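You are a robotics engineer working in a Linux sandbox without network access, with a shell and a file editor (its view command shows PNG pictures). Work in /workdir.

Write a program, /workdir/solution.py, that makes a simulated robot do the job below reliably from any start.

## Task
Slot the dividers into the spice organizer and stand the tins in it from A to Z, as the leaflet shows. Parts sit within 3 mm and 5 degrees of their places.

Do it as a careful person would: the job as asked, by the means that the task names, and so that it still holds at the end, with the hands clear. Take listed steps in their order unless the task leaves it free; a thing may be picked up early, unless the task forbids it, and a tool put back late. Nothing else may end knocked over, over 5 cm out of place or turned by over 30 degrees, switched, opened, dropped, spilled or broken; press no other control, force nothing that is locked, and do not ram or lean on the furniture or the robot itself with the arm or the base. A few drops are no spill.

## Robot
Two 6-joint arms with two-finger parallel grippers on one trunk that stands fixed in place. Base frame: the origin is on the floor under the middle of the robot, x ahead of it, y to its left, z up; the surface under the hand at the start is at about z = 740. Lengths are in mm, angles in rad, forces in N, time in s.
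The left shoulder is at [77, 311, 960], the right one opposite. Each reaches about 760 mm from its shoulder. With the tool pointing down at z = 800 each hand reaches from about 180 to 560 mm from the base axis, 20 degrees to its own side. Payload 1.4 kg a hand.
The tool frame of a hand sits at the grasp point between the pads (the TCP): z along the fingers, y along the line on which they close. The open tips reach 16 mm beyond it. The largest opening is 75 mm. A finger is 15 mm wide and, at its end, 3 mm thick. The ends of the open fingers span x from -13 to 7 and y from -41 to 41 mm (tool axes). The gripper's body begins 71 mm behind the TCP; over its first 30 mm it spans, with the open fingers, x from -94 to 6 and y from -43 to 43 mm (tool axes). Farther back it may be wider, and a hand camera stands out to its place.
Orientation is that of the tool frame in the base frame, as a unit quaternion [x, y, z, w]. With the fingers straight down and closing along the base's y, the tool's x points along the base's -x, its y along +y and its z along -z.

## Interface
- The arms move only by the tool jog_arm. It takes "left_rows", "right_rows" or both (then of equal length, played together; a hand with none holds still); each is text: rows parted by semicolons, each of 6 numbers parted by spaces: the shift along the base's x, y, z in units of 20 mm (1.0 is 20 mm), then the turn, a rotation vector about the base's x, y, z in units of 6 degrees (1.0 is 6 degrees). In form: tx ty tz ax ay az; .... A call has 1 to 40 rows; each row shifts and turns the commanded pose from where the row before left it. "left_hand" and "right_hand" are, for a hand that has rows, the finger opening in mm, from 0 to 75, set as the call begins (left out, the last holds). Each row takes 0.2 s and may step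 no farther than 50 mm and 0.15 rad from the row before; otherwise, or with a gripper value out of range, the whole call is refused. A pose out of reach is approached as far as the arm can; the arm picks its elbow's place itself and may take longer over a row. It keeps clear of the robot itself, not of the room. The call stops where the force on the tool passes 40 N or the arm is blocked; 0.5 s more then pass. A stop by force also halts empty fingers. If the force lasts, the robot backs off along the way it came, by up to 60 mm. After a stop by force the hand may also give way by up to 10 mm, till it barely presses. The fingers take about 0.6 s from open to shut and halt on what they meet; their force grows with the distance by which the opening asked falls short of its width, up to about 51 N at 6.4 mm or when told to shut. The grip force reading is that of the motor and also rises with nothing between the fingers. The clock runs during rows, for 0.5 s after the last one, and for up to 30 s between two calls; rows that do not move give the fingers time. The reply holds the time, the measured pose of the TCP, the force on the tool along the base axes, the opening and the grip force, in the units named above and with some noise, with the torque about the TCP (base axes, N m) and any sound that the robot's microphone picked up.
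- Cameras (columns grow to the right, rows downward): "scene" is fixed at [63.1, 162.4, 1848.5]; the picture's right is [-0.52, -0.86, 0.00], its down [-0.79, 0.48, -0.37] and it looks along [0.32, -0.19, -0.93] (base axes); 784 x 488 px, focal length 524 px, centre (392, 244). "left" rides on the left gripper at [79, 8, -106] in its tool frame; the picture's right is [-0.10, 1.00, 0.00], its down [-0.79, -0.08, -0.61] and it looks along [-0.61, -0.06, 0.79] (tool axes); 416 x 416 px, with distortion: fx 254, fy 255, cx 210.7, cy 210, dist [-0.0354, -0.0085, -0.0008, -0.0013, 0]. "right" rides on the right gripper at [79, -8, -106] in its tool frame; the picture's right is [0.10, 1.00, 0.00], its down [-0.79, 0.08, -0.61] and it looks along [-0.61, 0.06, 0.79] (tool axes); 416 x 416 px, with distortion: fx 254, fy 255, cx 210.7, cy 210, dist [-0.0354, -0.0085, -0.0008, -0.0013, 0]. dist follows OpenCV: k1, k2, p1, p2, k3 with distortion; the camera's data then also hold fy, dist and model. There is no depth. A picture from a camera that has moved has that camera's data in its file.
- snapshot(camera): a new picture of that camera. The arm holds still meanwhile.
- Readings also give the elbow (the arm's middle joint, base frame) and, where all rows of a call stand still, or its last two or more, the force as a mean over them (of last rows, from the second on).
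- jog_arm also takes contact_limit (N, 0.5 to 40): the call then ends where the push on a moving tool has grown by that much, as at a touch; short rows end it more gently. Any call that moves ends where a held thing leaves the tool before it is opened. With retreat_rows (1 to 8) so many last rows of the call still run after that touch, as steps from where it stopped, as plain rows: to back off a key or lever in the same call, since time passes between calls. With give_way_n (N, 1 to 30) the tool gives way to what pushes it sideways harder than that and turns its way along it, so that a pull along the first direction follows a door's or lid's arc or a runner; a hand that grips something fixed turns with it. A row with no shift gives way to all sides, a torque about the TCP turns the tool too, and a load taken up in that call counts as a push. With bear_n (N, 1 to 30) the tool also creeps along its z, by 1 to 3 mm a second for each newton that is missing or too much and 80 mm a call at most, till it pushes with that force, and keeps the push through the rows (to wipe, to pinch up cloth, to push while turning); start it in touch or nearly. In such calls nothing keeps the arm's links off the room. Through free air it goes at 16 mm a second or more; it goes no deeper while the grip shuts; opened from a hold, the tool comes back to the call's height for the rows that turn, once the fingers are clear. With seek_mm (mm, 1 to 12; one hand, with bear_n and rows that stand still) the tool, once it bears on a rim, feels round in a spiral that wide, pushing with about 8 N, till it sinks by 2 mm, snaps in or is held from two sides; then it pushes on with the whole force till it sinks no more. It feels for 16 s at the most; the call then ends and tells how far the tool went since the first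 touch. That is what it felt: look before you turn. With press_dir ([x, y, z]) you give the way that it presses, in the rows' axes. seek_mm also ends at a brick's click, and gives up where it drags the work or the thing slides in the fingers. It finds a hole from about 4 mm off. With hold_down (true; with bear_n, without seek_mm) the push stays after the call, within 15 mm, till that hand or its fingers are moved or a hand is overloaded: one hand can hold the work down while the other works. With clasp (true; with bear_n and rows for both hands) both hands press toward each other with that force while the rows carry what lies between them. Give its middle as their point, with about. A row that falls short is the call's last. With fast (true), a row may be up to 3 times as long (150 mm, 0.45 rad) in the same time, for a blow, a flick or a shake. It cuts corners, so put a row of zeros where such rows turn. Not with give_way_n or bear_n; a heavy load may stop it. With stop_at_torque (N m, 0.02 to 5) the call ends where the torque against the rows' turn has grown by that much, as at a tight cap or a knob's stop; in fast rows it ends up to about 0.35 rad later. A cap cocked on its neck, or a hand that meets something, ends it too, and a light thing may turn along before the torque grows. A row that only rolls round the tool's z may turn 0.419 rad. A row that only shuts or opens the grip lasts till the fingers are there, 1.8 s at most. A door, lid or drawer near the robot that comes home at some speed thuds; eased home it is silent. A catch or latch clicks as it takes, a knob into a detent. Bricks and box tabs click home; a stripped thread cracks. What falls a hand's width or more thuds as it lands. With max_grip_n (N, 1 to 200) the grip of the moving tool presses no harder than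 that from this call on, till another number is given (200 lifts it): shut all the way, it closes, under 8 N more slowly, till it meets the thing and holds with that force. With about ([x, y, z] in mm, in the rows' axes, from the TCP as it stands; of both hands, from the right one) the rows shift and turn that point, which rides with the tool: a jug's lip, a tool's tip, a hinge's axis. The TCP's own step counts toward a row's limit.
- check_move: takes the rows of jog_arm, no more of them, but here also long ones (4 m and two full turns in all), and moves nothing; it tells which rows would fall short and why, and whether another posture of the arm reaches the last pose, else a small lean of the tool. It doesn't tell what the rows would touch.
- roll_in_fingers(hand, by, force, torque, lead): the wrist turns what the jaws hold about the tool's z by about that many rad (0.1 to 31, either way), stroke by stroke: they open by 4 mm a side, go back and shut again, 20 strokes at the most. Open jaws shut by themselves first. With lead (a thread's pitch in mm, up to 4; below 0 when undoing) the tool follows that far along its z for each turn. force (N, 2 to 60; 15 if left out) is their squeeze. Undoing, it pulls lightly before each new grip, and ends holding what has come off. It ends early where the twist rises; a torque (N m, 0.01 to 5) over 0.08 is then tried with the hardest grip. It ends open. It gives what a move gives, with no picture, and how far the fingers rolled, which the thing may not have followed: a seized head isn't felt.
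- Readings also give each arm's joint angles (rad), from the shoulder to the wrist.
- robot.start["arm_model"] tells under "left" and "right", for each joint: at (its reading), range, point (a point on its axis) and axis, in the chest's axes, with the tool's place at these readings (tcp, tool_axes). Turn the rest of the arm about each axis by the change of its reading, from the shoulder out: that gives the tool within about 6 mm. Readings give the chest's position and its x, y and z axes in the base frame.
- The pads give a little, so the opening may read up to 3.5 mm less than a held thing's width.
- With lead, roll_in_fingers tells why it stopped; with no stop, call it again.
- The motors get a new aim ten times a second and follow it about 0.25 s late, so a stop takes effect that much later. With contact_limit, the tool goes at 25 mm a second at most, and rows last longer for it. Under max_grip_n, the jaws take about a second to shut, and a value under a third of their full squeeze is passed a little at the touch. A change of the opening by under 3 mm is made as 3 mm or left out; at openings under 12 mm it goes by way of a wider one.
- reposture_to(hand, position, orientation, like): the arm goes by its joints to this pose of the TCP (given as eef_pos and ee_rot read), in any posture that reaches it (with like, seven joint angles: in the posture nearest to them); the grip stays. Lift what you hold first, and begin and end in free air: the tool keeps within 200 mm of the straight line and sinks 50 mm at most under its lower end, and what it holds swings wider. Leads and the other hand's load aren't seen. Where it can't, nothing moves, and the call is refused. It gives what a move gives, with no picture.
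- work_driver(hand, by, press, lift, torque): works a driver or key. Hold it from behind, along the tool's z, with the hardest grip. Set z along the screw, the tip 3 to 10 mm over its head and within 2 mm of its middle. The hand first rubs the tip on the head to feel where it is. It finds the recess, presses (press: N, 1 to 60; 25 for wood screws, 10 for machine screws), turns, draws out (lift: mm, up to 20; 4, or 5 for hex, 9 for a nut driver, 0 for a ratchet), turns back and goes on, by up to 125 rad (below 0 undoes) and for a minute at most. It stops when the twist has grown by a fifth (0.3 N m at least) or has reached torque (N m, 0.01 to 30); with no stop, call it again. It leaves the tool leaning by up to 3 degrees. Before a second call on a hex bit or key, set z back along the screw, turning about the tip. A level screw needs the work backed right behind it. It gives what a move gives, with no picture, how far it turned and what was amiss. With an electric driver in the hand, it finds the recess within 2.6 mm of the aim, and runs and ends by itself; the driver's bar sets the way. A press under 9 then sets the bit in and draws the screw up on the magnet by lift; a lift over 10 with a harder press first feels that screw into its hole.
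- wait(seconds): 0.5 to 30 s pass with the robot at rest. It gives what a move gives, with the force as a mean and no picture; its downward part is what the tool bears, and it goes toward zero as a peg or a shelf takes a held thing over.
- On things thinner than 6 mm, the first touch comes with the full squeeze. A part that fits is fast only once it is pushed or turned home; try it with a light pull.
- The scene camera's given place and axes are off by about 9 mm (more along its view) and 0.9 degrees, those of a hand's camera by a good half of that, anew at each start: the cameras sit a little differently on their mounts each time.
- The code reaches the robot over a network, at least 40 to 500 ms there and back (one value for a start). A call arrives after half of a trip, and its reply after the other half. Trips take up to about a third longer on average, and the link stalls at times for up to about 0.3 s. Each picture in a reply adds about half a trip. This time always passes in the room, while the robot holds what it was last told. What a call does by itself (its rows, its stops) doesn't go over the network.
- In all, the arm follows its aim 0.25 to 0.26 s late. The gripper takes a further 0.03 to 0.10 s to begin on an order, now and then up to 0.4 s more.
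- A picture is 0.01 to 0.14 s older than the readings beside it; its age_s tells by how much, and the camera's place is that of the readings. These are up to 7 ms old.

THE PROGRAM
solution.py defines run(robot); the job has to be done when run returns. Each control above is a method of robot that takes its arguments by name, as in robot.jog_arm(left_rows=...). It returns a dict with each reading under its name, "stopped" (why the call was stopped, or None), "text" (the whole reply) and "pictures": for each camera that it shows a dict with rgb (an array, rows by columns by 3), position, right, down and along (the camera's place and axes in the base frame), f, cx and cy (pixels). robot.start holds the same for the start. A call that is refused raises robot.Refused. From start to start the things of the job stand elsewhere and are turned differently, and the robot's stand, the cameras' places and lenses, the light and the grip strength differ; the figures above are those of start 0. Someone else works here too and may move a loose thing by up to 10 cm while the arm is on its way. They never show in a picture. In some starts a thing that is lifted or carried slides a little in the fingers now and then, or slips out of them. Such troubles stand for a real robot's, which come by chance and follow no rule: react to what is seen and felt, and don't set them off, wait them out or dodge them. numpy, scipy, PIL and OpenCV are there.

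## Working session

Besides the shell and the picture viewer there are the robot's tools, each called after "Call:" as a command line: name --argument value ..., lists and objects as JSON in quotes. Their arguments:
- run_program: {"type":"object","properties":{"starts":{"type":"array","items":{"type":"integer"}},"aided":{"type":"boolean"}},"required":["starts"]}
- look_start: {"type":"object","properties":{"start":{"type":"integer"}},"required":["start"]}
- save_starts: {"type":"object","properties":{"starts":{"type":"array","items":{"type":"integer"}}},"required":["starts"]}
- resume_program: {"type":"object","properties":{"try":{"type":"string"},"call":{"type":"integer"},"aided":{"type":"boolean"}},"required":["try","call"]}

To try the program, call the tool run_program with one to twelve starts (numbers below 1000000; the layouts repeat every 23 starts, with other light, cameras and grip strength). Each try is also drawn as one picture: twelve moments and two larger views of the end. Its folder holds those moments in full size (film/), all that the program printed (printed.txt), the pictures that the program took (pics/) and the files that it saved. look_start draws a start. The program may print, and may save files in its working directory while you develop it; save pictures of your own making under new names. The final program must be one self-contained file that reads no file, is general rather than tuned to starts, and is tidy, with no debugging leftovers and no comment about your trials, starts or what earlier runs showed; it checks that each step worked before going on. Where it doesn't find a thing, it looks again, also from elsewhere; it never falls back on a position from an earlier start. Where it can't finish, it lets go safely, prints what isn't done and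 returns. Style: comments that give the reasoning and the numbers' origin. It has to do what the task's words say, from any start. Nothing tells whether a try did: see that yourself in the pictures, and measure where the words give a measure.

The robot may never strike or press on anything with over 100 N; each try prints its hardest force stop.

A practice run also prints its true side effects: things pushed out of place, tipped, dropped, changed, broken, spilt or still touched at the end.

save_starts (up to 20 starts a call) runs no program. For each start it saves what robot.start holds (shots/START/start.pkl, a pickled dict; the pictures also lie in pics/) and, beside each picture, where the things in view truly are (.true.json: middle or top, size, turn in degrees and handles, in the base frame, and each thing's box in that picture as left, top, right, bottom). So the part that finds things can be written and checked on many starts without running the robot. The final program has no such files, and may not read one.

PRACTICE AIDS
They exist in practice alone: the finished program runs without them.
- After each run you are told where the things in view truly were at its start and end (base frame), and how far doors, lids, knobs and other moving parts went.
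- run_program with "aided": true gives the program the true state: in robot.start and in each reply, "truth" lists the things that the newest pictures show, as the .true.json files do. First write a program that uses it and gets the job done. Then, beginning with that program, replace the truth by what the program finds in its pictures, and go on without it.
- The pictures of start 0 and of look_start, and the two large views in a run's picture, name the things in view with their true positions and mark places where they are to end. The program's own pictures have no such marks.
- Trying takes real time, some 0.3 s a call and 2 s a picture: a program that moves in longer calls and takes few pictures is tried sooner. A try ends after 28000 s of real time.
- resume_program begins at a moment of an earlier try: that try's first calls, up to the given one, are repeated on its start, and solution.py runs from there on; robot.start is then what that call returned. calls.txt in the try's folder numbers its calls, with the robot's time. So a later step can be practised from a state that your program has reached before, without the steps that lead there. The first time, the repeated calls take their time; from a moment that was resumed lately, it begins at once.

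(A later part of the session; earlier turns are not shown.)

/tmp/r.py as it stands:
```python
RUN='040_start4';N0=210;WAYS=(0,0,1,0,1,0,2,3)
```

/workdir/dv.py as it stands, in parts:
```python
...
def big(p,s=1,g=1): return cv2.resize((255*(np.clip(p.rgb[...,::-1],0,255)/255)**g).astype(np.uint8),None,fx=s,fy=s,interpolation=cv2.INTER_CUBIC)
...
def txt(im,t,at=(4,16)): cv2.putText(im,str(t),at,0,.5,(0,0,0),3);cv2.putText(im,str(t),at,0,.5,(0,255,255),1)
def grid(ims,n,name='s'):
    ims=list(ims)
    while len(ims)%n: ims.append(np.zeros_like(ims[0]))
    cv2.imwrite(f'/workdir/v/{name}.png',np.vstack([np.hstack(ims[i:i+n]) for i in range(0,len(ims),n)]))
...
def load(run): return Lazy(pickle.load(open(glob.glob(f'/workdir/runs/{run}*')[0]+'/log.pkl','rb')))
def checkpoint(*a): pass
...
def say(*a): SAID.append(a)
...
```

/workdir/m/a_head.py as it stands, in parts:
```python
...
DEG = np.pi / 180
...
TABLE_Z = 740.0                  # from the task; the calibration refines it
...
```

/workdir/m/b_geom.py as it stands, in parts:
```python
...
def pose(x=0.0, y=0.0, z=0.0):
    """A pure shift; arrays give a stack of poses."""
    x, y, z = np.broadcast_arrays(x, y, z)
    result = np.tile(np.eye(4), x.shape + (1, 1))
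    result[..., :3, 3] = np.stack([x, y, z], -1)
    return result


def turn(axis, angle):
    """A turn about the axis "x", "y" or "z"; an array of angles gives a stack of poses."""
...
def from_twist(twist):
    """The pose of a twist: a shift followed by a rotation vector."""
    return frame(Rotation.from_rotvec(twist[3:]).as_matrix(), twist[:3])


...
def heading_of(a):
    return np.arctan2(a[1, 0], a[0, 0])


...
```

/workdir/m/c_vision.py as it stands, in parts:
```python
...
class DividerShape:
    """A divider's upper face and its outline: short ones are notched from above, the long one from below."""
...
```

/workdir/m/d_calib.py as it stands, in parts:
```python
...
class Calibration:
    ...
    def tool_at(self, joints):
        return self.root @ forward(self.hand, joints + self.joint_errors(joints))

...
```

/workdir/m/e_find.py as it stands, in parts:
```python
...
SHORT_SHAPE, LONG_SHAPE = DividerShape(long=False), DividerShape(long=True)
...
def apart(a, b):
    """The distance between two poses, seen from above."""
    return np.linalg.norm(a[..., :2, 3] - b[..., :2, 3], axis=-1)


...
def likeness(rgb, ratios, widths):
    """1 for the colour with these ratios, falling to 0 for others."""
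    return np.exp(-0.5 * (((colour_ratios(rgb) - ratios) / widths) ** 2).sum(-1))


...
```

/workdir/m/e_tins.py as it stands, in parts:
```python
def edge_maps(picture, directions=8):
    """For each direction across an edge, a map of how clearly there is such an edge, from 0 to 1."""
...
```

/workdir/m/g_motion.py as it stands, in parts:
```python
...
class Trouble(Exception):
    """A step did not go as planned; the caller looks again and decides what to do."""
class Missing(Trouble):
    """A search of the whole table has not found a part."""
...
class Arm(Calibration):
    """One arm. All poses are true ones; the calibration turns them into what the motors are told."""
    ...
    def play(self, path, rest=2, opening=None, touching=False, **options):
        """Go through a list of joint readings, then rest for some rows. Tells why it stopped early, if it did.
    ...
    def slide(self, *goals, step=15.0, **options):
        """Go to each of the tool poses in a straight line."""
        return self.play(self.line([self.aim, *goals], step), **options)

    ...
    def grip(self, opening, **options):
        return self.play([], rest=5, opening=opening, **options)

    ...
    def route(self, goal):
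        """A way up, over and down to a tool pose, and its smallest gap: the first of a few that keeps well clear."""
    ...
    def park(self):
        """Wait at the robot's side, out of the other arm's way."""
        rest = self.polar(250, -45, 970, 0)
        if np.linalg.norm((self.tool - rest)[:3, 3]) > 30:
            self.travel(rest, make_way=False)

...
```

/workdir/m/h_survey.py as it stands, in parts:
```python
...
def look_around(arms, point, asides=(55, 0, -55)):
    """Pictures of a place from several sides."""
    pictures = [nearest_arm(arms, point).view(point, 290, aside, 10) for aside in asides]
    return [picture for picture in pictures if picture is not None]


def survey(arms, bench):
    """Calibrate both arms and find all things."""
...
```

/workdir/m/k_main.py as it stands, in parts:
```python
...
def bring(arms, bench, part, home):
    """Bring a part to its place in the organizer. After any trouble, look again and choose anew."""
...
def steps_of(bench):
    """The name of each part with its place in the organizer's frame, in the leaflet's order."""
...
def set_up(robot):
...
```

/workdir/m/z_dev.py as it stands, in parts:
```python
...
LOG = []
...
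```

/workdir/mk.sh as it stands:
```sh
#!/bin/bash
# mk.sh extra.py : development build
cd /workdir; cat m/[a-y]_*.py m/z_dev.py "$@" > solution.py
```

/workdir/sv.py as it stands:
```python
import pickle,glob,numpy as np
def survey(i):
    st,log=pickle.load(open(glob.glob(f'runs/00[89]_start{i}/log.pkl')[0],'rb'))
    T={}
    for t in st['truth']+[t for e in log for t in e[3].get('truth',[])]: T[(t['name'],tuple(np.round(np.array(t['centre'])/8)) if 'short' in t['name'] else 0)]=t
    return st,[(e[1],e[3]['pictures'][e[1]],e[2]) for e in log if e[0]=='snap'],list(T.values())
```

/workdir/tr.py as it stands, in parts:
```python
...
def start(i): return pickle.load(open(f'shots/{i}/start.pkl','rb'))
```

Call:
run_program --starts '[47,53,61,0]' --aided true

```text
start 47: the program ran to its end; ended at 1463 s after 584 calls; force stops 0; side effects: none; picture: runs/047_start47/film.png
truly, at the start (base frame, mm): spice organizer middle [471.0, -120.0, 764.0], turned -91.0 degrees; short divider middle [324.0, -418.0, 764.0], turned -93.0 degrees; short divider middle [360.0, -420.0, 764.0], turned -93.0 degrees; short divider middle [396.0, -421.0, 764.0], turned -93.0 degrees; short divider middle [432.0, -423.0, 764.0], turned -93.0 degrees; short divider middle [468.0, -425.0, 764.0], turned -93.0 degrees; long divider middle [461.0, -533.0, 764.0], turned -3.0 degrees; anise tin middle [585.0, -107.0, 775.0], turned -18.0 degrees; basil tin middle [348.0, 11.0, 775.0], turned -172.0 degrees; chili tin middle [527.0, -444.0, 779.0], turned 38.0 degrees; dill tin middle [423.0, 218.0, 779.0], turned -139.0 degrees; fennel tin middle [617.0, -184.0, 775.0], turned -153.0 degrees; ginger tin middle [320.0, -203.0, 775.0], turned 3.0 degrees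; mace tin middle [750.0, 296.0, 775.0], turned 179.0 degrees; nutmeg tin middle [421.0, -627.0, 775.0], turned 80.0 degrees; oregano tin middle [561.0, 345.0, 775.0], turned 46.0 degrees
truly, at the end (base frame, mm): spice organizer middle [471.0, -120.0, 764.0], turned -91.0 degrees; short divider middle [473.0, -10.0, 769.0], turned -1.0 degrees; short divider middle [472.0, -65.0, 769.0], turned -1.0 degrees; short divider middle [471.0, -120.0, 769.0], turned -1.0 degrees; short divider middle [470.0, -175.0, 769.0], turned -1.0 degrees; short divider middle [469.0, -230.0, 769.0], turned -1.0 degrees; long divider middle [471.0, -121.0, 769.0], turned 89.0 degrees; anise tin middle [500.0, 16.0, 784.0], turned 11.0 degrees; basil tin middle [500.0, -39.0, 784.0], turned -173.0 degrees; chili tin middle [499.0, -93.0, 784.0], turned 98.0 degrees; dill tin middle [498.0, -149.0, 784.0], turned -163.0 degrees; fennel tin middle [498.0, -204.0, 784.0], turned -124.0 degrees; ginger tin middle [497.0, -259.0, 784.0], turned -66.0 degrees; mace tin middle [446.0, 17.0, 784.0], turned 125.0 degrees; nutmeg tin middle [443.0, -37.0, 784.0], turned 169.0 degrees; oregano tin middle [445.0, -93.0, 784.0], turned 37.0 degrees
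the oregano tin is not where it was
All dividers and tins are in their places.

start 53: the program ran to its end; ended at 943 s after 443 calls; force stops 0; side effects: none; picture: runs/047_start53/film.png
truly, at the start (base frame, mm): spice organizer middle [459.0, -194.0, 764.0], turned -91.0 degrees; short divider middle [267.0, -504.0, 764.0], turned -88.0 degrees; short divider middle [303.0, -503.0, 764.0], turned -88.0 degrees; short divider middle [339.0, -502.0, 764.0], turned -88.0 degrees; short divider middle [375.0, -501.0, 764.0], turned -88.0 degrees; short divider middle [411.0, -499.0, 764.0], turned -88.0 degrees; long divider middle [412.0, -607.0, 764.0], turned 2.0 degrees; anise tin middle [346.0, -64.0, 775.0], turned -178.0 degrees; basil tin middle [271.0, -56.0, 775.0], turned 83.0 degrees; chili tin middle [275.0, -358.0, 775.0], turned -121.0 degrees; dill tin middle [428.0, 184.0, 779.0], turned 0.0 degrees; fennel tin middle [475.0, -440.0, 779.0], turned -56.0 degrees; ginger tin middle [449.0, 332.0, 775.0], turned 24.0 degrees; mace tin middle [305.0, -165.0, 775.0], turned 137.0 degrees; nutmeg tin middle [249.0, -293.0, 775.0], turned 87.0 degrees; oregano tin middle [235.0, -132.0, 775.0], turned 25.0 degrees
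truly, at the end (base frame, mm): spice organizer middle [459.0, -194.0, 764.0], turned -92.0 degrees; short divider middle [462.0, -84.0, 769.0], turned -1.0 degrees; short divider middle [460.0, -139.0, 769.0], turned -2.0 degrees; short divider middle [459.0, -194.0, 769.0], turned -2.0 degrees; short divider middle [456.0, -304.0, 769.0], turned -2.0 degrees; long divider middle [459.0, -194.0, 769.0], turned 88.0 degrees; anise tin middle [491.0, -58.0, 784.0], turned -157.0 degrees; basil tin middle [488.0, -114.0, 784.0], turned 58.0 degrees; chili tin middle [486.0, -167.0, 784.0], turned -18.0 degrees; dill tin middle [485.0, -222.0, 784.0], turned -40.0 degrees; fennel tin middle [484.0, -278.0, 784.0], turned -80.0 degrees; ginger tin middle [482.0, -333.0, 784.0], turned -136.0 degrees; mace tin middle [434.0, -56.0, 784.0], turned 98.0 degrees; nutmeg tin middle [249.0, -293.0, 775.0], turned 87.0 degrees; oregano tin middle [235.0, -132.0, 775.0], turned 25.0 degrees; pepper tin middle [642.0, 218.0, 775.0], turned 31.0 degrees
the dill tin is not where it was
the mace tin slipped out of the fingers

start 61: the program ran to its end; ended at 1292 s after 598 calls; force stops 0; side effects: none; picture: runs/047_start61/film.png
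truly, at the start (base frame, mm): spice organizer middle [472.0, -65.0, 764.0], turned 113.0 degrees; short divider middle [257.0, -373.0, 764.0], turned -93.0 degrees; short divider middle [293.0, -375.0, 764.0], turned -93.0 degrees; short divider middle [329.0, -377.0, 764.0], turned -93.0 degrees; short divider middle [365.0, -378.0, 764.0], turned -93.0 degrees; short divider middle [401.0, -380.0, 764.0], turned -93.0 degrees; long divider middle [394.0, -488.0, 764.0], turned -3.0 degrees; anise tin middle [338.0, 259.0, 779.0], turned 85.0 degrees; basil tin middle [289.0, -135.0, 775.0], turned -9.0 degrees; chili tin middle [446.0, -619.0, 775.0], turned 83.0 degrees; dill tin middle [454.0, 260.0, 779.0], turned 177.0 degrees; fennel tin middle [488.0, -337.0, 779.0], turned -15.0 degrees; ginger tin middle [346.0, 334.0, 779.0], turned -104.0 degrees; mace tin middle [423.0, 328.0, 779.0], turned 4.0 degrees; nutmeg tin middle [251.0, -209.0, 775.0], turned -177.0 degrees; oregano tin middle [259.0, 64.0, 775.0], turned -81.0 degrees
truly, at the end (base frame, mm): spice organizer middle [472.0, -65.0, 764.0], turned 112.0 degrees; short divider middle [430.0, 37.0, 769.0], turned 22.0 degrees; short divider middle [451.0, -14.0, 769.0], turned 22.0 degrees; short divider middle [472.0, -65.0, 769.0], turned 22.0 degrees; short divider middle [492.0, -116.0, 769.0], turned 22.0 degrees; short divider middle [513.0, -167.0, 769.0], turned 22.0 degrees; long divider middle [472.0, -65.0, 769.0], turned -68.0 degrees; anise tin middle [498.0, -202.0, 784.0], turned -5.0 degrees; basil tin middle [477.0, -152.0, 784.0], turned 21.0 degrees; chili tin middle [455.0, -101.0, 784.0], turned -171.0 degrees; dill tin middle [436.0, -51.0, 784.0], turned 124.0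 degrees; fennel tin middle [415.0, 1.0, 784.0], turned 52.0 degrees; ginger tin middle [394.0, 51.0, 784.0], turned -142.0 degrees; mace tin middle [549.0, -182.0, 784.0], turned 146.0 degrees; nutmeg tin middle [529.0, -130.0, 784.0], turned 129.0 degrees; oregano tin middle [507.0, -79.0, 784.0], turned -178.0 degrees
the dill tin is not where it was
All dividers and tins are in their places.

start 0: the program ran to its end; ended at 1322 s after 611 calls; force stops 0; side effects: none; picture: runs/047_start0/film.png
truly, at the start (base frame, mm): spice organizer middle [408.0, -143.0, 764.0], turned 99.0 degrees; short divider middle [307.0, -440.0, 764.0], turned -90.0 degrees; short divider middle [343.0, -440.0, 764.0], turned -90.0 degrees; short divider middle [379.0, -440.0, 764.0], turned -90.0 degrees; short divider middle [415.0, -440.0, 764.0], turned -90.0 degrees; short divider middle [451.0, -440.0, 764.0], turned -90.0 degrees; long divider middle [449.0, -548.0, 764.0], turned 0.0 degrees; anise tin middle [682.0, 105.0, 775.0], turned 100.0 degrees; basil tin middle [567.0, 232.0, 779.0], turned -173.0 degrees; chili tin middle [563.0, -414.0, 779.0], turned 144.0 degrees; dill tin middle [417.0, 188.0, 779.0], turned 39.0 degrees; fennel tin middle [564.0, -478.0, 779.0], turned -171.0 degrees; ginger tin middle [312.0, 164.0, 779.0], turned -142.0 degrees; mace tin middle [572.0, -181.0, 775.0], turned -56.0 degrees; nutmeg tin middle [584.0, -336.0, 775.0], turned 97.0 degrees; oregano tin middle [566.0, 397.0, 775.0], turned 159.0 degrees
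truly, at the end (base frame, mm): spice organizer middle [408.0, -143.0, 764.0], turned 99.0 degrees; short divider middle [392.0, -33.0, 769.0], turned 8.0 degrees; short divider middle [400.0, -88.0, 769.0], turned 9.0 degrees; short divider middle [408.0, -142.0, 769.0], turned 8.0 degrees; short divider middle [416.0, -197.0, 769.0], turned 8.0 degrees; short divider middle [424.0, -251.0, 769.0], turned 9.0 degrees; long divider middle [408.0, -142.0, 769.0], turned 99.0 degrees; anise tin middle [400.0, -283.0, 784.0], turned 79.0 degrees; basil tin middle [392.0, -228.0, 784.0], turned 166.0 degrees; chili tin middle [385.0, -173.0, 784.0], turned 168.0 degrees; dill tin middle [376.0, -120.0, 784.0], turned 17.0 degrees; fennel tin middle [368.0, -64.0, 784.0], turned 177.0 degrees; ginger tin middle [360.0, -11.0, 784.0], turned -164.0 degrees; mace tin middle [455.0, -276.0, 784.0], turned -18.0 degrees; nutmeg tin middle [447.0, -219.0, 784.0], turned 73.0 degrees; oregano tin middle [440.0, -166.0, 784.0], turned 86.0 degrees
the nutmeg tin is not where it was
All dividers and tins are in their places.
```

```bash
cd /workdir && ls runs | tail -5 && grep -A14 "at call" runs/047_start53/log.txt | cut -c1-150; for s in 47 61 0; do echo == $s; grep "  held" runs/047_start$s/log.txt | sed 's/.*\[//;s/\]//' | awk '{ if ($3<-3.5 || $3>3.5 || $1>3.5 || $1<-3.5) print }'; done
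```

```text
046_start58
047_start0
047_start47
047_start53
047_start61
!! at call 417 z [ 299.92 -164.4   851.95] the mace tin slipped out of the fingers | stopped in row 4 (right hand): the held thing left the tool; the 
TROUBLE the mace tin slipped out of the fingers
  SEEN mace tin [ 305.63 -162.82  742.52] vote 0.67 other 0.01 1
PLAN mace tin right lean 10 x 0.0 roll 0 cost 2.1 True [ 305.63 -162.82]
  SEEN mace tin [ 305.79 -162.54  742.04] vote 0.52 other 0.01 0
   sight 138 0.49 58 [-0.16 -0.32  0.09]
   sight 139 0.45 54 [-1.01  0.02 -0.58]
  at grasp [ 0.64  0.66  0.51  0.04  0.16 -0.03]
  held 140 0.51 46 [ 0.54  0.3   1.34  0.04  0.09 -0.  ]
   fit BoxShape 140 0.58 174 [-2.05 -0.45 -0.2  -0.56  0.28  0.13]
  entry [ 0.49 -0.26  0.23]
  entry [-0.51  0.09  0.59]
  down [-0.14 -0.52 -0.3 ]
   fit BoxShape 141 0.52 143 [-0.32 -0.22  0.34 -0.52  0.24 -0.1 ]
   inbox 141 0.47 43
== 47
-5.01 -0.31 -0.96 -0.12 -4.69 -0.  
-1.21  0.13 -5.61  0.03 -0.62  0.  
== 61
-6.91 -0.   -7.26 -0.25 -4.19 -0.  
  0.49   0.07 -20.4   -0.17   1.57   0.  
== 0
```

```bash
cd /workdir && cat > x17.py <<'E'
# dev only: let a carried part fall on purpose, to practise picking it up again
_travel = Arm.travel
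DROP = {}
RNG = np.random.default_rng(SEED)
def travel(self, goal, make_way=True, **options):
    part = self.part
    if part is not None and part in DROP:
        lo, hi = DROP.pop(part)
        path, gap = self.route(goal)
        if gap < 14 and self.other.part is None: self.other.park(); path, gap = self.route(goal)
        at = [self.tool_at(j) for j in path]
        way = np.cumsum([0] + [apart(a, b) for a, b in zip(at, at[1:])])
        k = max(1, int(np.searchsorted(way, RNG.uniform(lo, hi) * way[-1])))
        self.play(path[:k], rest=0)
        a = RNG.uniform(0, 2 * np.pi); t = RNG.uniform(2, 14) * DEG * (.4 if part.shape is LONG_SHAPE else 1)
        T = self.aim; self.slide(pose(*T[:3, 3]) @ from_twist(np.r_[0, 0, 0, t * np.cos(a), t * np.sin(a), 0]) @ pose(*-T[:3, 3]) @ T, rest=0)
        self.part = None; place = self.tool @ self.held
        self.grip(self.opening + 12); self.grip(0)
        part.pose, part.lost = pose(*place[:2, 3], TABLE_Z) @ turn("z", heading_of(place)), True
        say('DROPPED', part.name, place[:3, 3], round(t / DEG), 'pic', len(LOG))
        raise Trouble(f"the {part.name} was let fall")
    return _travel(self, goal, make_way, **options)
Arm.travel = travel
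E
cat > x18.py <<'E'
def search(arms, bench, part):
    if not any(part.name in l for l in open('log.txt') if l.startswith('DROPPED')): return _search(arms, bench, part)
    last = part.pose[:3, 3] * [1, 1, 0] + [0, 0, TABLE_Z + 30]
    n = len(LOG); look_around(arms, last); say('VIEWS', bench.parts.index(part), n, len(LOG))
    part.pose = None
    raise Missing('gone')
def main(robot):
    arms, bench = set_up(robot); survey(arms, bench)
    tins = abs(robot.start['truth'][0]['centre'][0] - 459) > 3 and robot.start['truth'][0]['centre'][1] > -130
    used = []
    for k, (name, home) in enumerate(steps_of(bench)):
        alike = [p for p in bench.parts if p.name == name and p not in used]
        part = min(alike, key=lambda p: (p.lost, p.lost or p.pose[0, 3])); used.append(part)
        if tins and k >= 6 and k not in (6, 7, 12): DROP[part] = (.75, 1) if k % 3 else (.1, .7)
        if not tins and k >= 1: DROP[part] = {1: (.8, 1), 2: (.3, .6), 3: (.85, 1), 4: (0, .2), 5: (.5, 1)}[k]
        checkpoint(arms, part.name); bring(arms, bench, part, home)
        if not tins and k == 5: break
E
echo "SEED=1;_search=search" > /tmp/r.py; ./mk.sh /tmp/r.py x17.py x18.py; python - <<'E'
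from dv import *
for i in (16,17,19,20,21,22):
    T=survey(23+i)[2];print(i,T[0]['centre'],T[0].keys() if i==16 else '')
E
```

```text
16 [454.0, -162.0, 764.0] dict_keys(['name', 'centre', 'size', 'yaw', 'tilt', 'foot_top_z'])
17 [512.0, -150.0, 764.0] 
19 [489.0, -52.0, 764.0] 
20 [412.0, -190.0, 764.0] 
21 [500.0, -47.0, 764.0] 
22 [477.0, -129.0, 764.0] 
```

Call:
run_program --starts '[16,20,19]' --aided true

```text
start 16: the program ran to its end; ended at 423 s after 185 calls; force stops 0; side effects: none; picture: runs/048_start16/film.png
truly, at the start (base frame, mm): spice organizer middle [454.0, -162.0, 764.0], turned -117.0 degrees; short divider middle [370.0, -440.0, 764.0], turned -90.0 degrees; short divider middle [406.0, -440.0, 764.0], turned -90.0 degrees; short divider middle [442.0, -440.0, 764.0], turned -90.0 degrees; short divider middle [478.0, -440.0, 764.0], turned -90.0 degrees; short divider middle [514.0, -440.0, 764.0], turned -90.0 degrees; long divider middle [512.0, -548.0, 764.0], turned 0.0 degrees; anise tin middle [721.0, 338.0, 775.0], turned 86.0 degrees; basil tin middle [425.0, 320.0, 775.0], turned -161.0 degrees; chili tin middle [667.0, -175.0, 775.0], turned 93.0 degrees; dill tin middle [468.0, 239.0, 779.0], turned -14.0 degrees; fennel tin middle [577.0, -480.0, 779.0], turned -9.0 degrees; ginger tin middle [361.0, 320.0, 775.0], turned 165.0 degrees; mace tin middle [545.0, 254.0, 779.0], turned -112.0 degrees; nutmeg tin middle [619.0, -662.0, 775.0], turned -111.0 degrees; oregano tin middle [492.0, 126.0, 779.0], turned -147.0 degrees
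truly, at the end (base frame, mm): spice organizer middle [454.0, -162.0, 764.0], turned -117.0 degrees; short divider middle [504.0, -63.0, 769.0], turned -27.0 degrees; short divider middle [483.0, -139.0, 775.0], turned -37.0 degrees; short divider middle [521.0, -266.0, 742.0], turned -89.0 degrees; short divider middle [449.0, -213.0, 776.0], turned -23.0 degrees; short divider middle [453.0, -445.0, 758.0], turned -90.0 degrees; long divider middle [528.0, -302.0, 752.0], turned 37.0 degrees; basil tin middle [425.0, 320.0, 775.0], turned -161.0 degrees; chili tin middle [669.0, -173.0, 775.0], turned 91.0 degrees; dill tin middle [468.0, 239.0, 779.0], turned -14.0 degrees; fennel tin middle [577.0, -480.0, 779.0], turned -9.0 degrees; ginger tin middle [361.0, 320.0, 775.0], turned 165.0 degrees; mace tin middle [545.0, 254.0, 779.0], turned -112.0 degrees; nutmeg tin middle [619.0, -662.0, 775.0], turned -111.0 degrees; oregano tin middle [492.0, 126.0, 779.0], turned -147.0 degrees; sumac tin middle [615.0, 119.0, 779.0], turned 39.0 degrees
the short divider was let fall
gone
the short divider was let fall
gone
the short divider was let fall
gone
the short divider was let fall
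gone
the long divider was let fall
gone

start 20: the program ran to its end; ended at 427 s after 187 calls; force stops 0; side effects: none; picture: runs/048_start20/film.png
truly, at the start (base frame, mm): spice organizer middle [412.0, -190.0, 764.0], turned -90.0 degrees; short divider middle [270.0, -490.0, 764.0], turned -90.0 degrees; short divider middle [306.0, -490.0, 764.0], turned -90.0 degrees; short divider middle [342.0, -490.0, 764.0], turned -90.0 degrees; short divider middle [378.0, -490.0, 764.0], turned -90.0 degrees; short divider middle [414.0, -490.0, 764.0], turned -90.0 degrees; long divider middle [412.0, -598.0, 764.0], turned 0.0 degrees; anise tin middle [270.0, -17.0, 775.0], turned -1.0 degrees; basil tin middle [538.0, 88.0, 779.0], turned -11.0 degrees; chili tin middle [493.0, -465.0, 779.0], turned -41.0 degrees; dill tin middle [412.0, 140.0, 779.0], turned -67.0 degrees; fennel tin middle [277.0, -348.0, 775.0], turned 90.0 degrees; ginger tin middle [264.0, 157.0, 779.0], turned 94.0 degrees; mace tin middle [516.0, 310.0, 775.0], turned -92.0 degrees; nutmeg tin middle [370.0, -681.0, 775.0], turned -149.0 degrees; oregano tin middle [548.0, 218.0, 779.0], turned 63.0 degrees
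truly, at the end (base frame, mm): spice organizer middle [412.0, -190.0, 764.0], turned -90.0 degrees; short divider middle [412.0, -79.0, 769.0], turned 0.0 degrees; short divider middle [436.0, -169.0, 777.0], turned -32.0 degrees; short divider middle [412.0, -302.0, 771.0], turned -42.0 degrees; short divider middle [414.0, -234.0, 791.0], turned -1.0 degrees; short divider middle [368.0, -490.0, 770.0], turned -90.0 degrees; long divider middle [506.0, -350.0, 751.0], turned 59.0 degrees; anise tin middle [270.0, -17.0, 775.0], turned -1.0 degrees; basil tin middle [538.0, 88.0, 779.0], turned -11.0 degrees; chili tin middle [493.0, -465.0, 779.0], turned -41.0 degrees; dill tin middle [412.0, 140.0, 779.0], turned -67.0 degrees; fennel tin middle [277.0, -348.0, 775.0], turned 90.0 degrees; ginger tin middle [264.0, 157.0, 779.0], turned 94.0 degrees; mace tin middle [516.0, 310.0, 775.0], turned -92.0 degrees; nutmeg tin middle [370.0, -681.0, 775.0], turned -149.0 degrees; pepper tin middle [562.0, -38.0, 775.0], turned 119.0 degrees
the short divider was let fall
gone
the short divider was let fall
gone
the short divider was let fall
gone
the short divider was let fall
gone
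the long divider was let fall
gone

start 19: the program ran to its end; ended at 1341 s after 562 calls; force stops 0; side effects: none; picture: runs/048_start19/film.png
truly, at the start (base frame, mm): spice organizer middle [489.0, -52.0, 764.0], turned 88.0 degrees; short divider middle [370.0, -340.0, 764.0], turned -90.0 degrees; short divider middle [406.0, -340.0, 764.0], turned -90.0 degrees; short divider middle [442.0, -340.0, 764.0], turned -90.0 degrees; short divider middle [478.0, -340.0, 764.0], turned -90.0 degrees; short divider middle [514.0, -340.0, 764.0], turned -90.0 degrees; long divider middle [512.0, -448.0, 764.0], turned 0.0 degrees; anise tin middle [509.0, 225.0, 779.0], turned -151.0 degrees; basil tin middle [347.0, 35.0, 775.0], turned 135.0 degrees; chili tin middle [638.0, -163.0, 775.0], turned 54.0 degrees; dill tin middle [558.0, 331.0, 779.0], turned -94.0 degrees; fennel tin middle [610.0, -391.0, 779.0], turned 61.0 degrees; ginger tin middle [391.0, 328.0, 779.0], turned -50.0 degrees; mace tin middle [650.0, 107.0, 775.0], turned -1.0 degrees; nutmeg tin middle [686.0, -562.0, 775.0], turned -141.0 degrees; oregano tin middle [619.0, 225.0, 779.0], turned -134.0 degrees
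truly, at the end (base frame, mm): spice organizer middle [488.0, -52.0, 764.0], turned 88.0 degrees; short divider middle [493.0, 58.0, 769.0], turned -2.0 degrees; short divider middle [490.0, 3.0, 769.0], turned -2.0 degrees; short divider middle [488.0, -52.0, 769.0], turned -3.0 degrees; short divider middle [485.0, -107.0, 769.0], turned -2.0 degrees; short divider middle [483.0, -162.0, 769.0], turned -3.0 degrees; long divider middle [488.0, -52.0, 769.0], turned 88.0 degrees; anise tin middle [455.0, -189.0, 784.0], turned 168.0 degrees; basil tin middle [458.0, -134.0, 784.0], turned -176.0 degrees; chili tin middle [317.0, -80.0, 760.0], turned 102.0 degrees; dill tin middle [518.0, 86.0, 784.0], turned -137.0 degrees; fennel tin middle [459.0, 41.0, 800.0], turned 138.0 degrees; ginger tin middle [523.0, 153.0, 760.0], turned -109.0 degrees; mace tin middle [510.0, -191.0, 784.0], turned 12.0 degrees; nutmeg tin middle [639.0, -173.0, 760.0], turned -74.0 degrees; oregano tin middle [508.0, -21.0, 800.0], turned -164.0 degrees
the basil tin slipped out of the fingers
the chili tin was let fall
gone
the dill tin was let fall
gone
the fennel tin was let fall
gone
the ginger tin was let fall
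gone
the nutmeg tin was let fall
gone
the oregano tin was let fall
gone
the pepper tin was let fall
gone
the sumac tin was let fall
gone
the turmeric tin slipped out of the fingers
the turmeric tin was let fall
gone
```

```bash
cd /workdir; grep -h "VIEWS\|DROPPED\|at call" runs/048*/log.txt | cut -c1-120; cat > t82.py <<'E'
from dv import *
def views(run):
    P=load(run);out=[]
    for l in open(glob.glob(f'runs/{run}*')[0]+'/log.txt'):
        if l.startswith('VIEWS'): k,a,b=map(int,l.split()[1:]);out.append((k,P[a:b]))
    return out
if __name__=='__main__':
    ims=[]
    for run in ('048_start16','048_start20'):
        for k,ps in views(run):
            for p in ps[:2]: im=big(p,.9,.8);txt(im,f'{run[-2:]} {k} #{p.index}');ims.append(im)
    grid(ims,5)
E
python t82.py
```

```text
DROPPED short divider [ 482.73 -157.23  840.18] 4 pic 40
VIEWS 1 40 43
DROPPED short divider [ 462.64 -289.48  840.52] 7 pic 45
VIEWS 3 45 48
DROPPED short divider [ 425.91 -226.07  841.58] 9 pic 50
VIEWS 2 50 53
DROPPED short divider [ 510.3  -449.19  840.28] 8 pic 55
VIEWS 4 55 58
DROPPED long divider [ 513.08 -297.47  845.37] 2 pic 60
VIEWS 5 60 63
!! at call 284 z [340.01  30.42 877.69] the basil tin slipped out of the fingers | stopped in row 6 (right hand): the he
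DROPPED chili tin [473.52 -78.77 851.78] 4 pic 119
VIEWS 8 119 122
DROPPED dill tin [514.71  90.33 841.28] 7 pic 124
VIEWS 9 124 127
DROPPED fennel tin [469.33   7.56 841.86] 9 pic 130
VIEWS 10 130 133
DROPPED ginger tin [467.01 161.9  844.54] 8 pic 135
VIEWS 11 135 138
DROPPED nutmeg tin [ 577.87 -192.22  845.13] 6 pic 146
VIEWS 13 146 149
DROPPED oregano tin [533.27 -32.51 841.08] 7 pic 152
VIEWS 14 152 155
DROPPED pepper tin [604.39 235.69 840.67] 11 pic 158
VIEWS 15 158 161
DROPPED sumac tin [526.85  87.94 845.48] 14 pic 163
VIEWS 16 163 166
!! at call 530 z [625.61 -65.45 877.27] the turmeric tin slipped out of the fingers | stopped in row 7 (right hand): the
DROPPED turmeric tin [526.24  78.59 840.07] 8 pic 175
VIEWS 17 175 178
DROPPED short divider [ 405.61 -168.9   838.83] 4 pic 40
VIEWS 0 40 43
DROPPED short divider [ 396.35 -322.42  840.16] 7 pic 45
VIEWS 1 45 48
DROPPED short divider [ 393.46 -253.06  840.6 ] 9 pic 50
VIEWS 2 50 53
DROPPED short divider [ 397.64 -488.7   839.89] 8 pic 55
VIEWS 4 55 58
DROPPED long divider [ 451.1  -325.34  844.31] 2 pic 60
VIEWS 5 60 63
```

View /workdir/v/s.png

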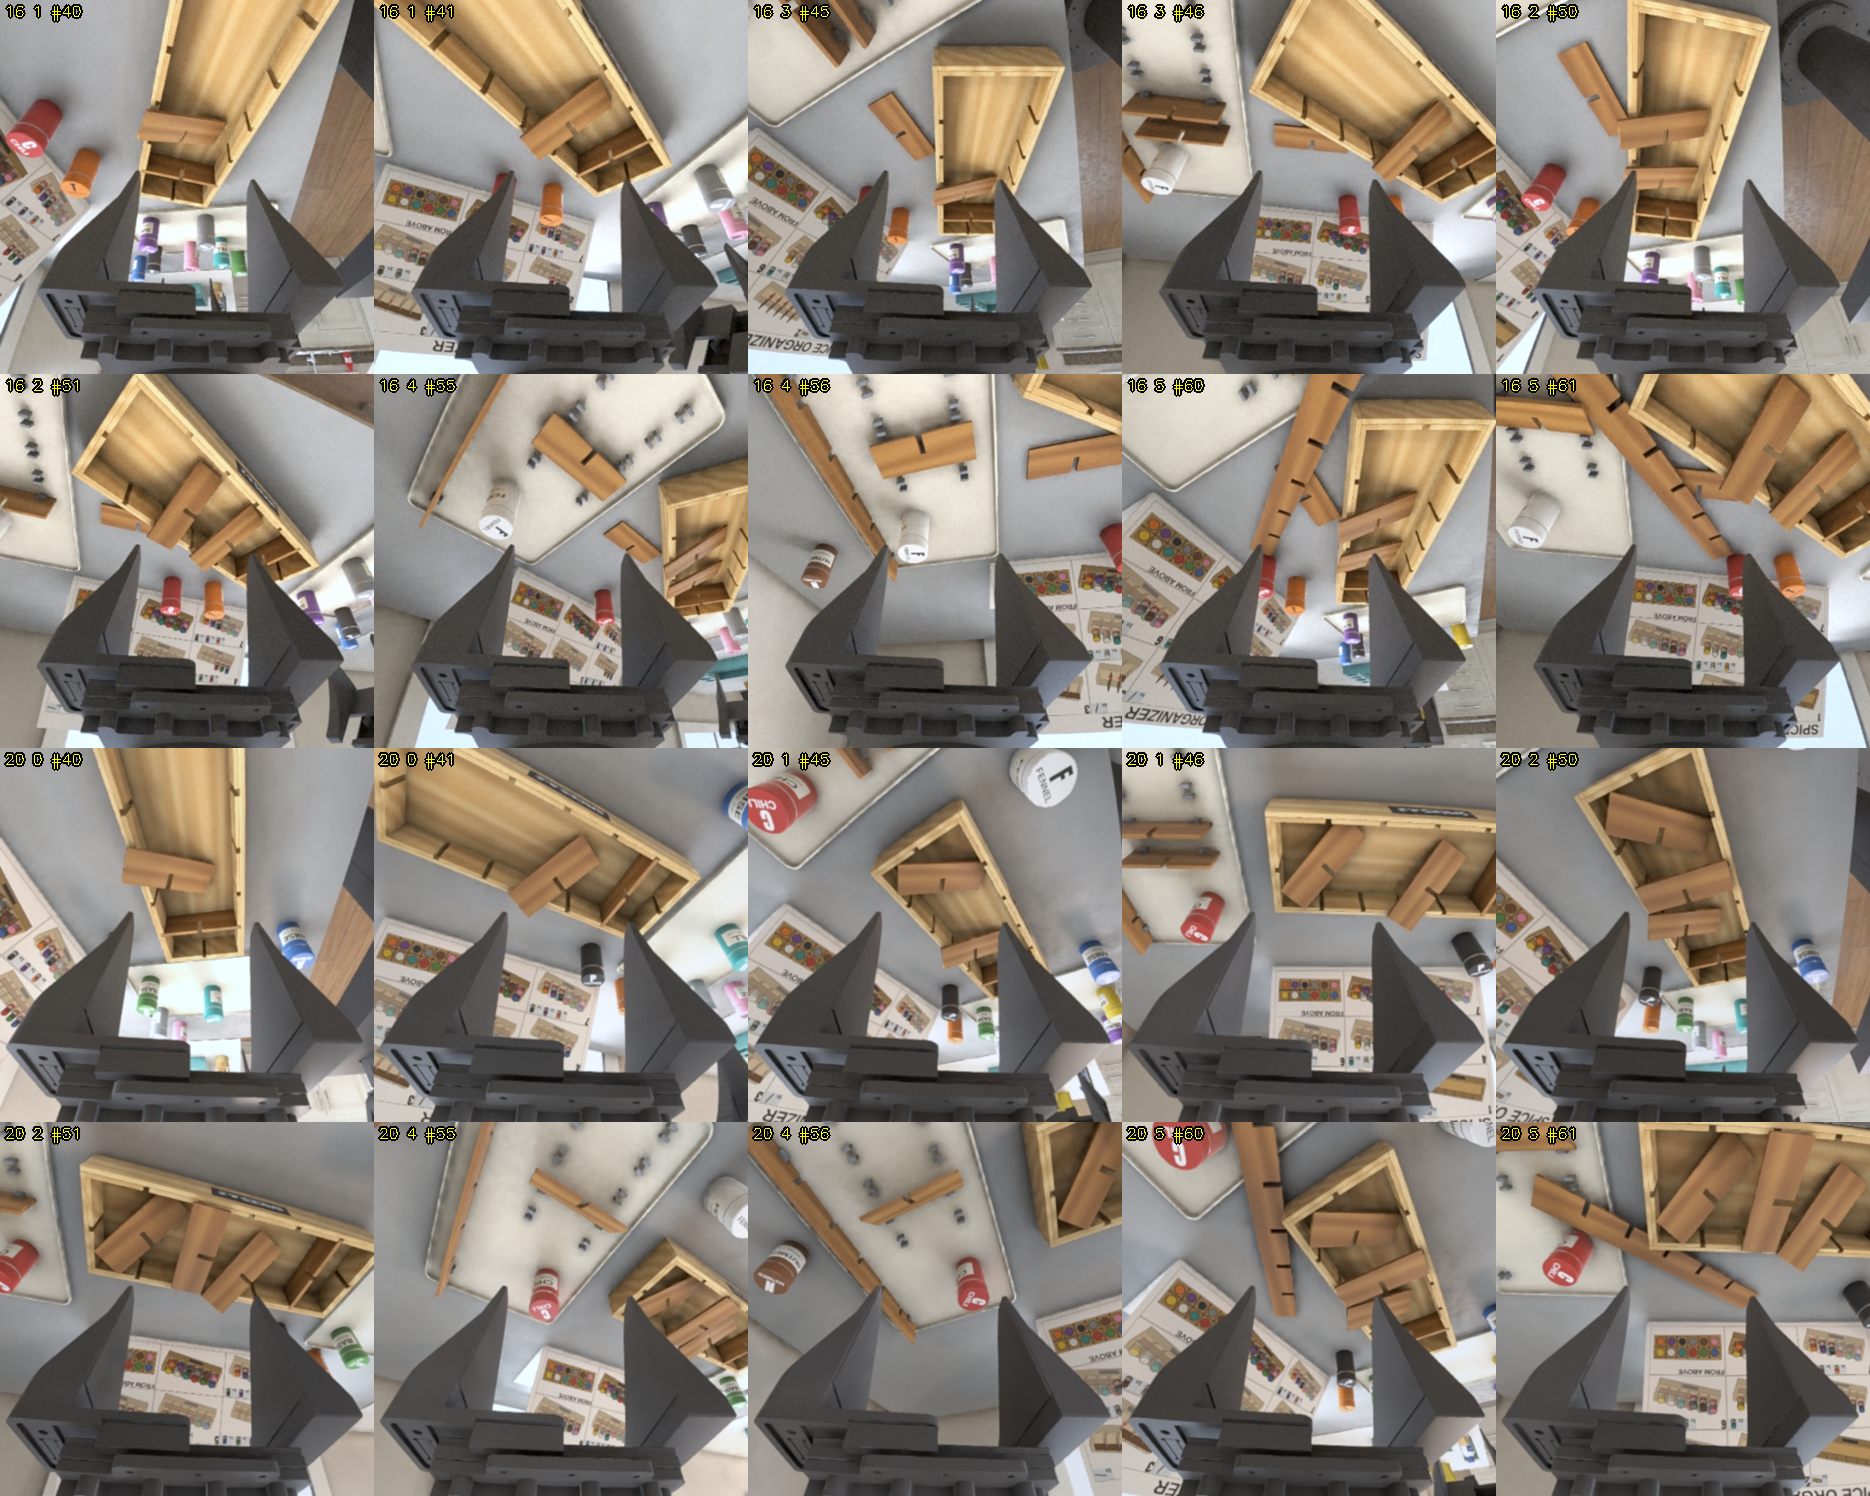

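```bash
cd /workdir && cat > t83.py <<'E'
from t82 import *
ims=[]
for k,ps in views('048_start19'):
    n=set_up(R0)[1].parts[k].name
    t=[t for p in ps for t in p.truth if t['name']==n];print(n,t[:1])
    for p in ps[:2]: im=big(p,.9,.8);txt(im,f'{n} #{p.index}');ims.append(im)
P=load('045_start47')
for p in P[105:107]: im=big(p,.9,.8);txt(im,f'47 basil #{p.index}');ims.append(im)
grid(ims,5)
E
python t83.py; grep -A12 "at call" runs/048_start19/log.txt | cut -c1-130 | grep -v "fit\|sight\|entry"
```

```text
chili tin [{'name': 'chili tin', 'centre': [317.0, -80.0, 760.0], 'size': [40.0, 40.0, 70.0], 'yaw': 102.0, 'tilt': 88, 'foot_top_z': [735.0, 784.0]}]
dill tin [{'name': 'dill tin', 'centre': [518.0, 86.0, 784.0], 'size': [40.0, 40.0, 70.0], 'yaw': -136.0, 'tilt': 0, 'foot_top_z': [749.0, 819.0]}]
fennel tin [{'name': 'fennel tin', 'centre': [458.0, 42.0, 801.0], 'size': [40.0, 40.0, 70.0], 'yaw': 141.0, 'tilt': 56, 'foot_top_z': [759.0, 843.0]}]
ginger tin [{'name': 'ginger tin', 'centre': [523.0, 153.0, 760.0], 'size': [40.0, 40.0, 70.0], 'yaw': -109.0, 'tilt': 89, 'foot_top_z': [739.0, 781.0]}]
nutmeg tin [{'name': 'nutmeg tin', 'centre': [639.0, -173.0, 760.0], 'size': [40.0, 40.0, 70.0], 'yaw': -74.0, 'tilt': 89, 'foot_top_z': [732.0, 788.0]}]
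oregano tin [{'name': 'oregano tin', 'centre': [508.0, -21.0, 800.0], 'size': [40.0, 40.0, 70.0], 'yaw': -164.0, 'tilt': 53, 'foot_top_z': [760.0, 840.0]}]
pepper tin []
sumac tin []
turmeric tin []
!! at call 284 z [340.01  30.42 877.69] the basil tin slipped out of the fingers | stopped in row 6 (right hand): the held thing l
TROUBLE the basil tin slipped out of the fingers
  SEEN basil tin [341.09  31.22 742.29] vote 0.83 other 0.01 5
PLAN basil tin right lean 10 x 0.0 roll 0 cost 2.0 True [341.09  31.22]
  SEEN basil tin [340.15  32.51 743.1 ] vote 0.45 other 0.01 2
  at grasp [ 2.98  0.39  3.29  0.04  0.25 -0.07]
  held 112 0.47 42 [-0.03  0.08  1.05 -0.35 -1.63 -0.  ]
  down [-0.4   0.13 -0.54]
--
!! at call 530 z [625.61 -65.45 877.27] the turmeric tin slipped out of the fingers | stopped in row 7 (right hand): the held thin
TROUBLE the turmeric tin slipped out of the fingers
  SEEN turmeric tin [628.77 -49.93 740.85] vote 0.63 other 0.03 16
  SEEN dill tin [517.89  94.57 741.77] vote 0.27 other 0.0 18
PLAN turmeric tin right lean 50 x 0.0 roll 0 cost 6.4 True [628.77 -49.93]
  SEEN turmeric tin [631.75 -49.59 737.95] vote 0.67 other 0.04 3
  at grasp [ 1.6   0.11  1.41 -0.15  0.15 -0.02]
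DROPPED turmeric tin [526.24  78.59 840.07] 8 pic 175
TROUBLE the turmeric tin was let fall
VIEWS 17 175 178
TROUBLE gone
```

View /workdir/v/s.png

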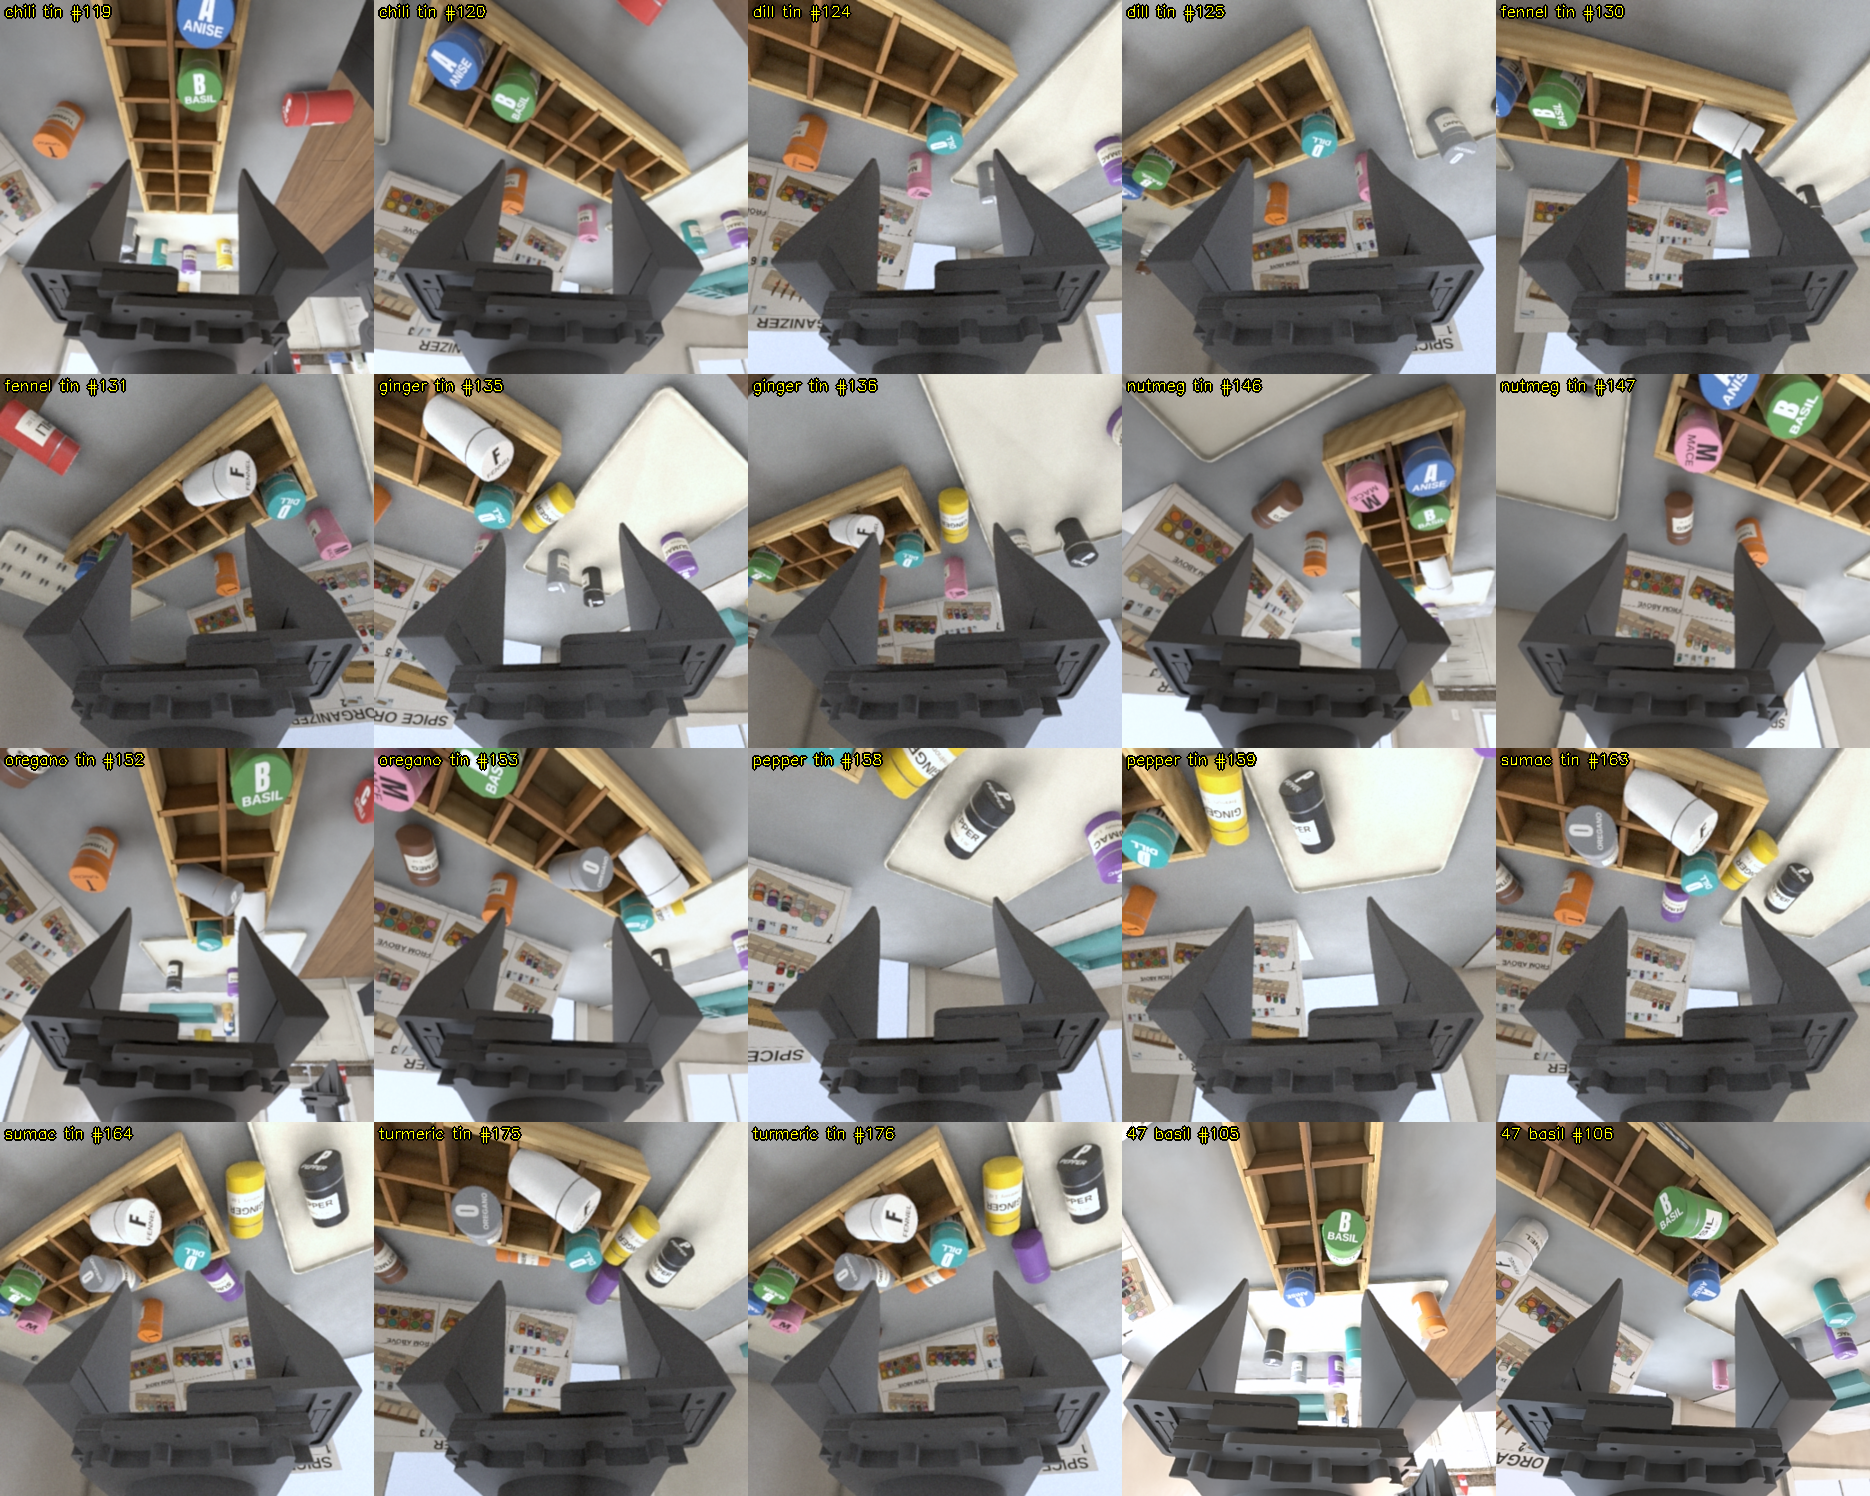

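```bash
cd /workdir && cat > t84.py <<'E'
from t82 import *
ims=[]
for run in ('048_start16','048_start20'):
    for k,ps in views(run)[2:5:2]:
        for p in ps[:3]:
            e=DividerShape.likeness(p.rgb);ims.append(cv2.cvtColor(cv2.resize(np.uint8(255*e),None,fx=.7,fy=.7),cv2.COLOR_GRAY2BGR))
        for p in ps[:3]: ims.append(cv2.cvtColor(cv2.resize(np.uint8(255*edge_maps(p).max(0)),None,fx=.7,fy=.7),cv2.COLOR_GRAY2BGR))
grid(ims,6)
for run in ('048_start16','048_start20'):
    for k,ps in views(run): print([(t['centre'],t['yaw'],t['tilt']) for t in ps[0].truth if 'divider' in t['name'] and t['tilt']>3][-1:])
E
python t84.py
```

```text
[([483.0, -139.0, 775.0], -37.0, 86)]
[([521.0, -266.0, 742.0], -89.0, 90)]
[([449.0, -213.0, 776.0], -23.0, 91)]
[([474.0, -440.0, 758.0], -89.0, 90)]
[([528.0, -302.0, 752.0], 37.0, 90)]
[([436.0, -169.0, 777.0], -32.0, 77)]
[([412.0, -302.0, 771.0], -42.0, 87)]
[([414.0, -234.0, 791.0], -1.0, 90)]
[([369.0, -490.0, 770.0], -90.0, 34)]
[([506.0, -350.0, 751.0], 59.0, 92)]
```

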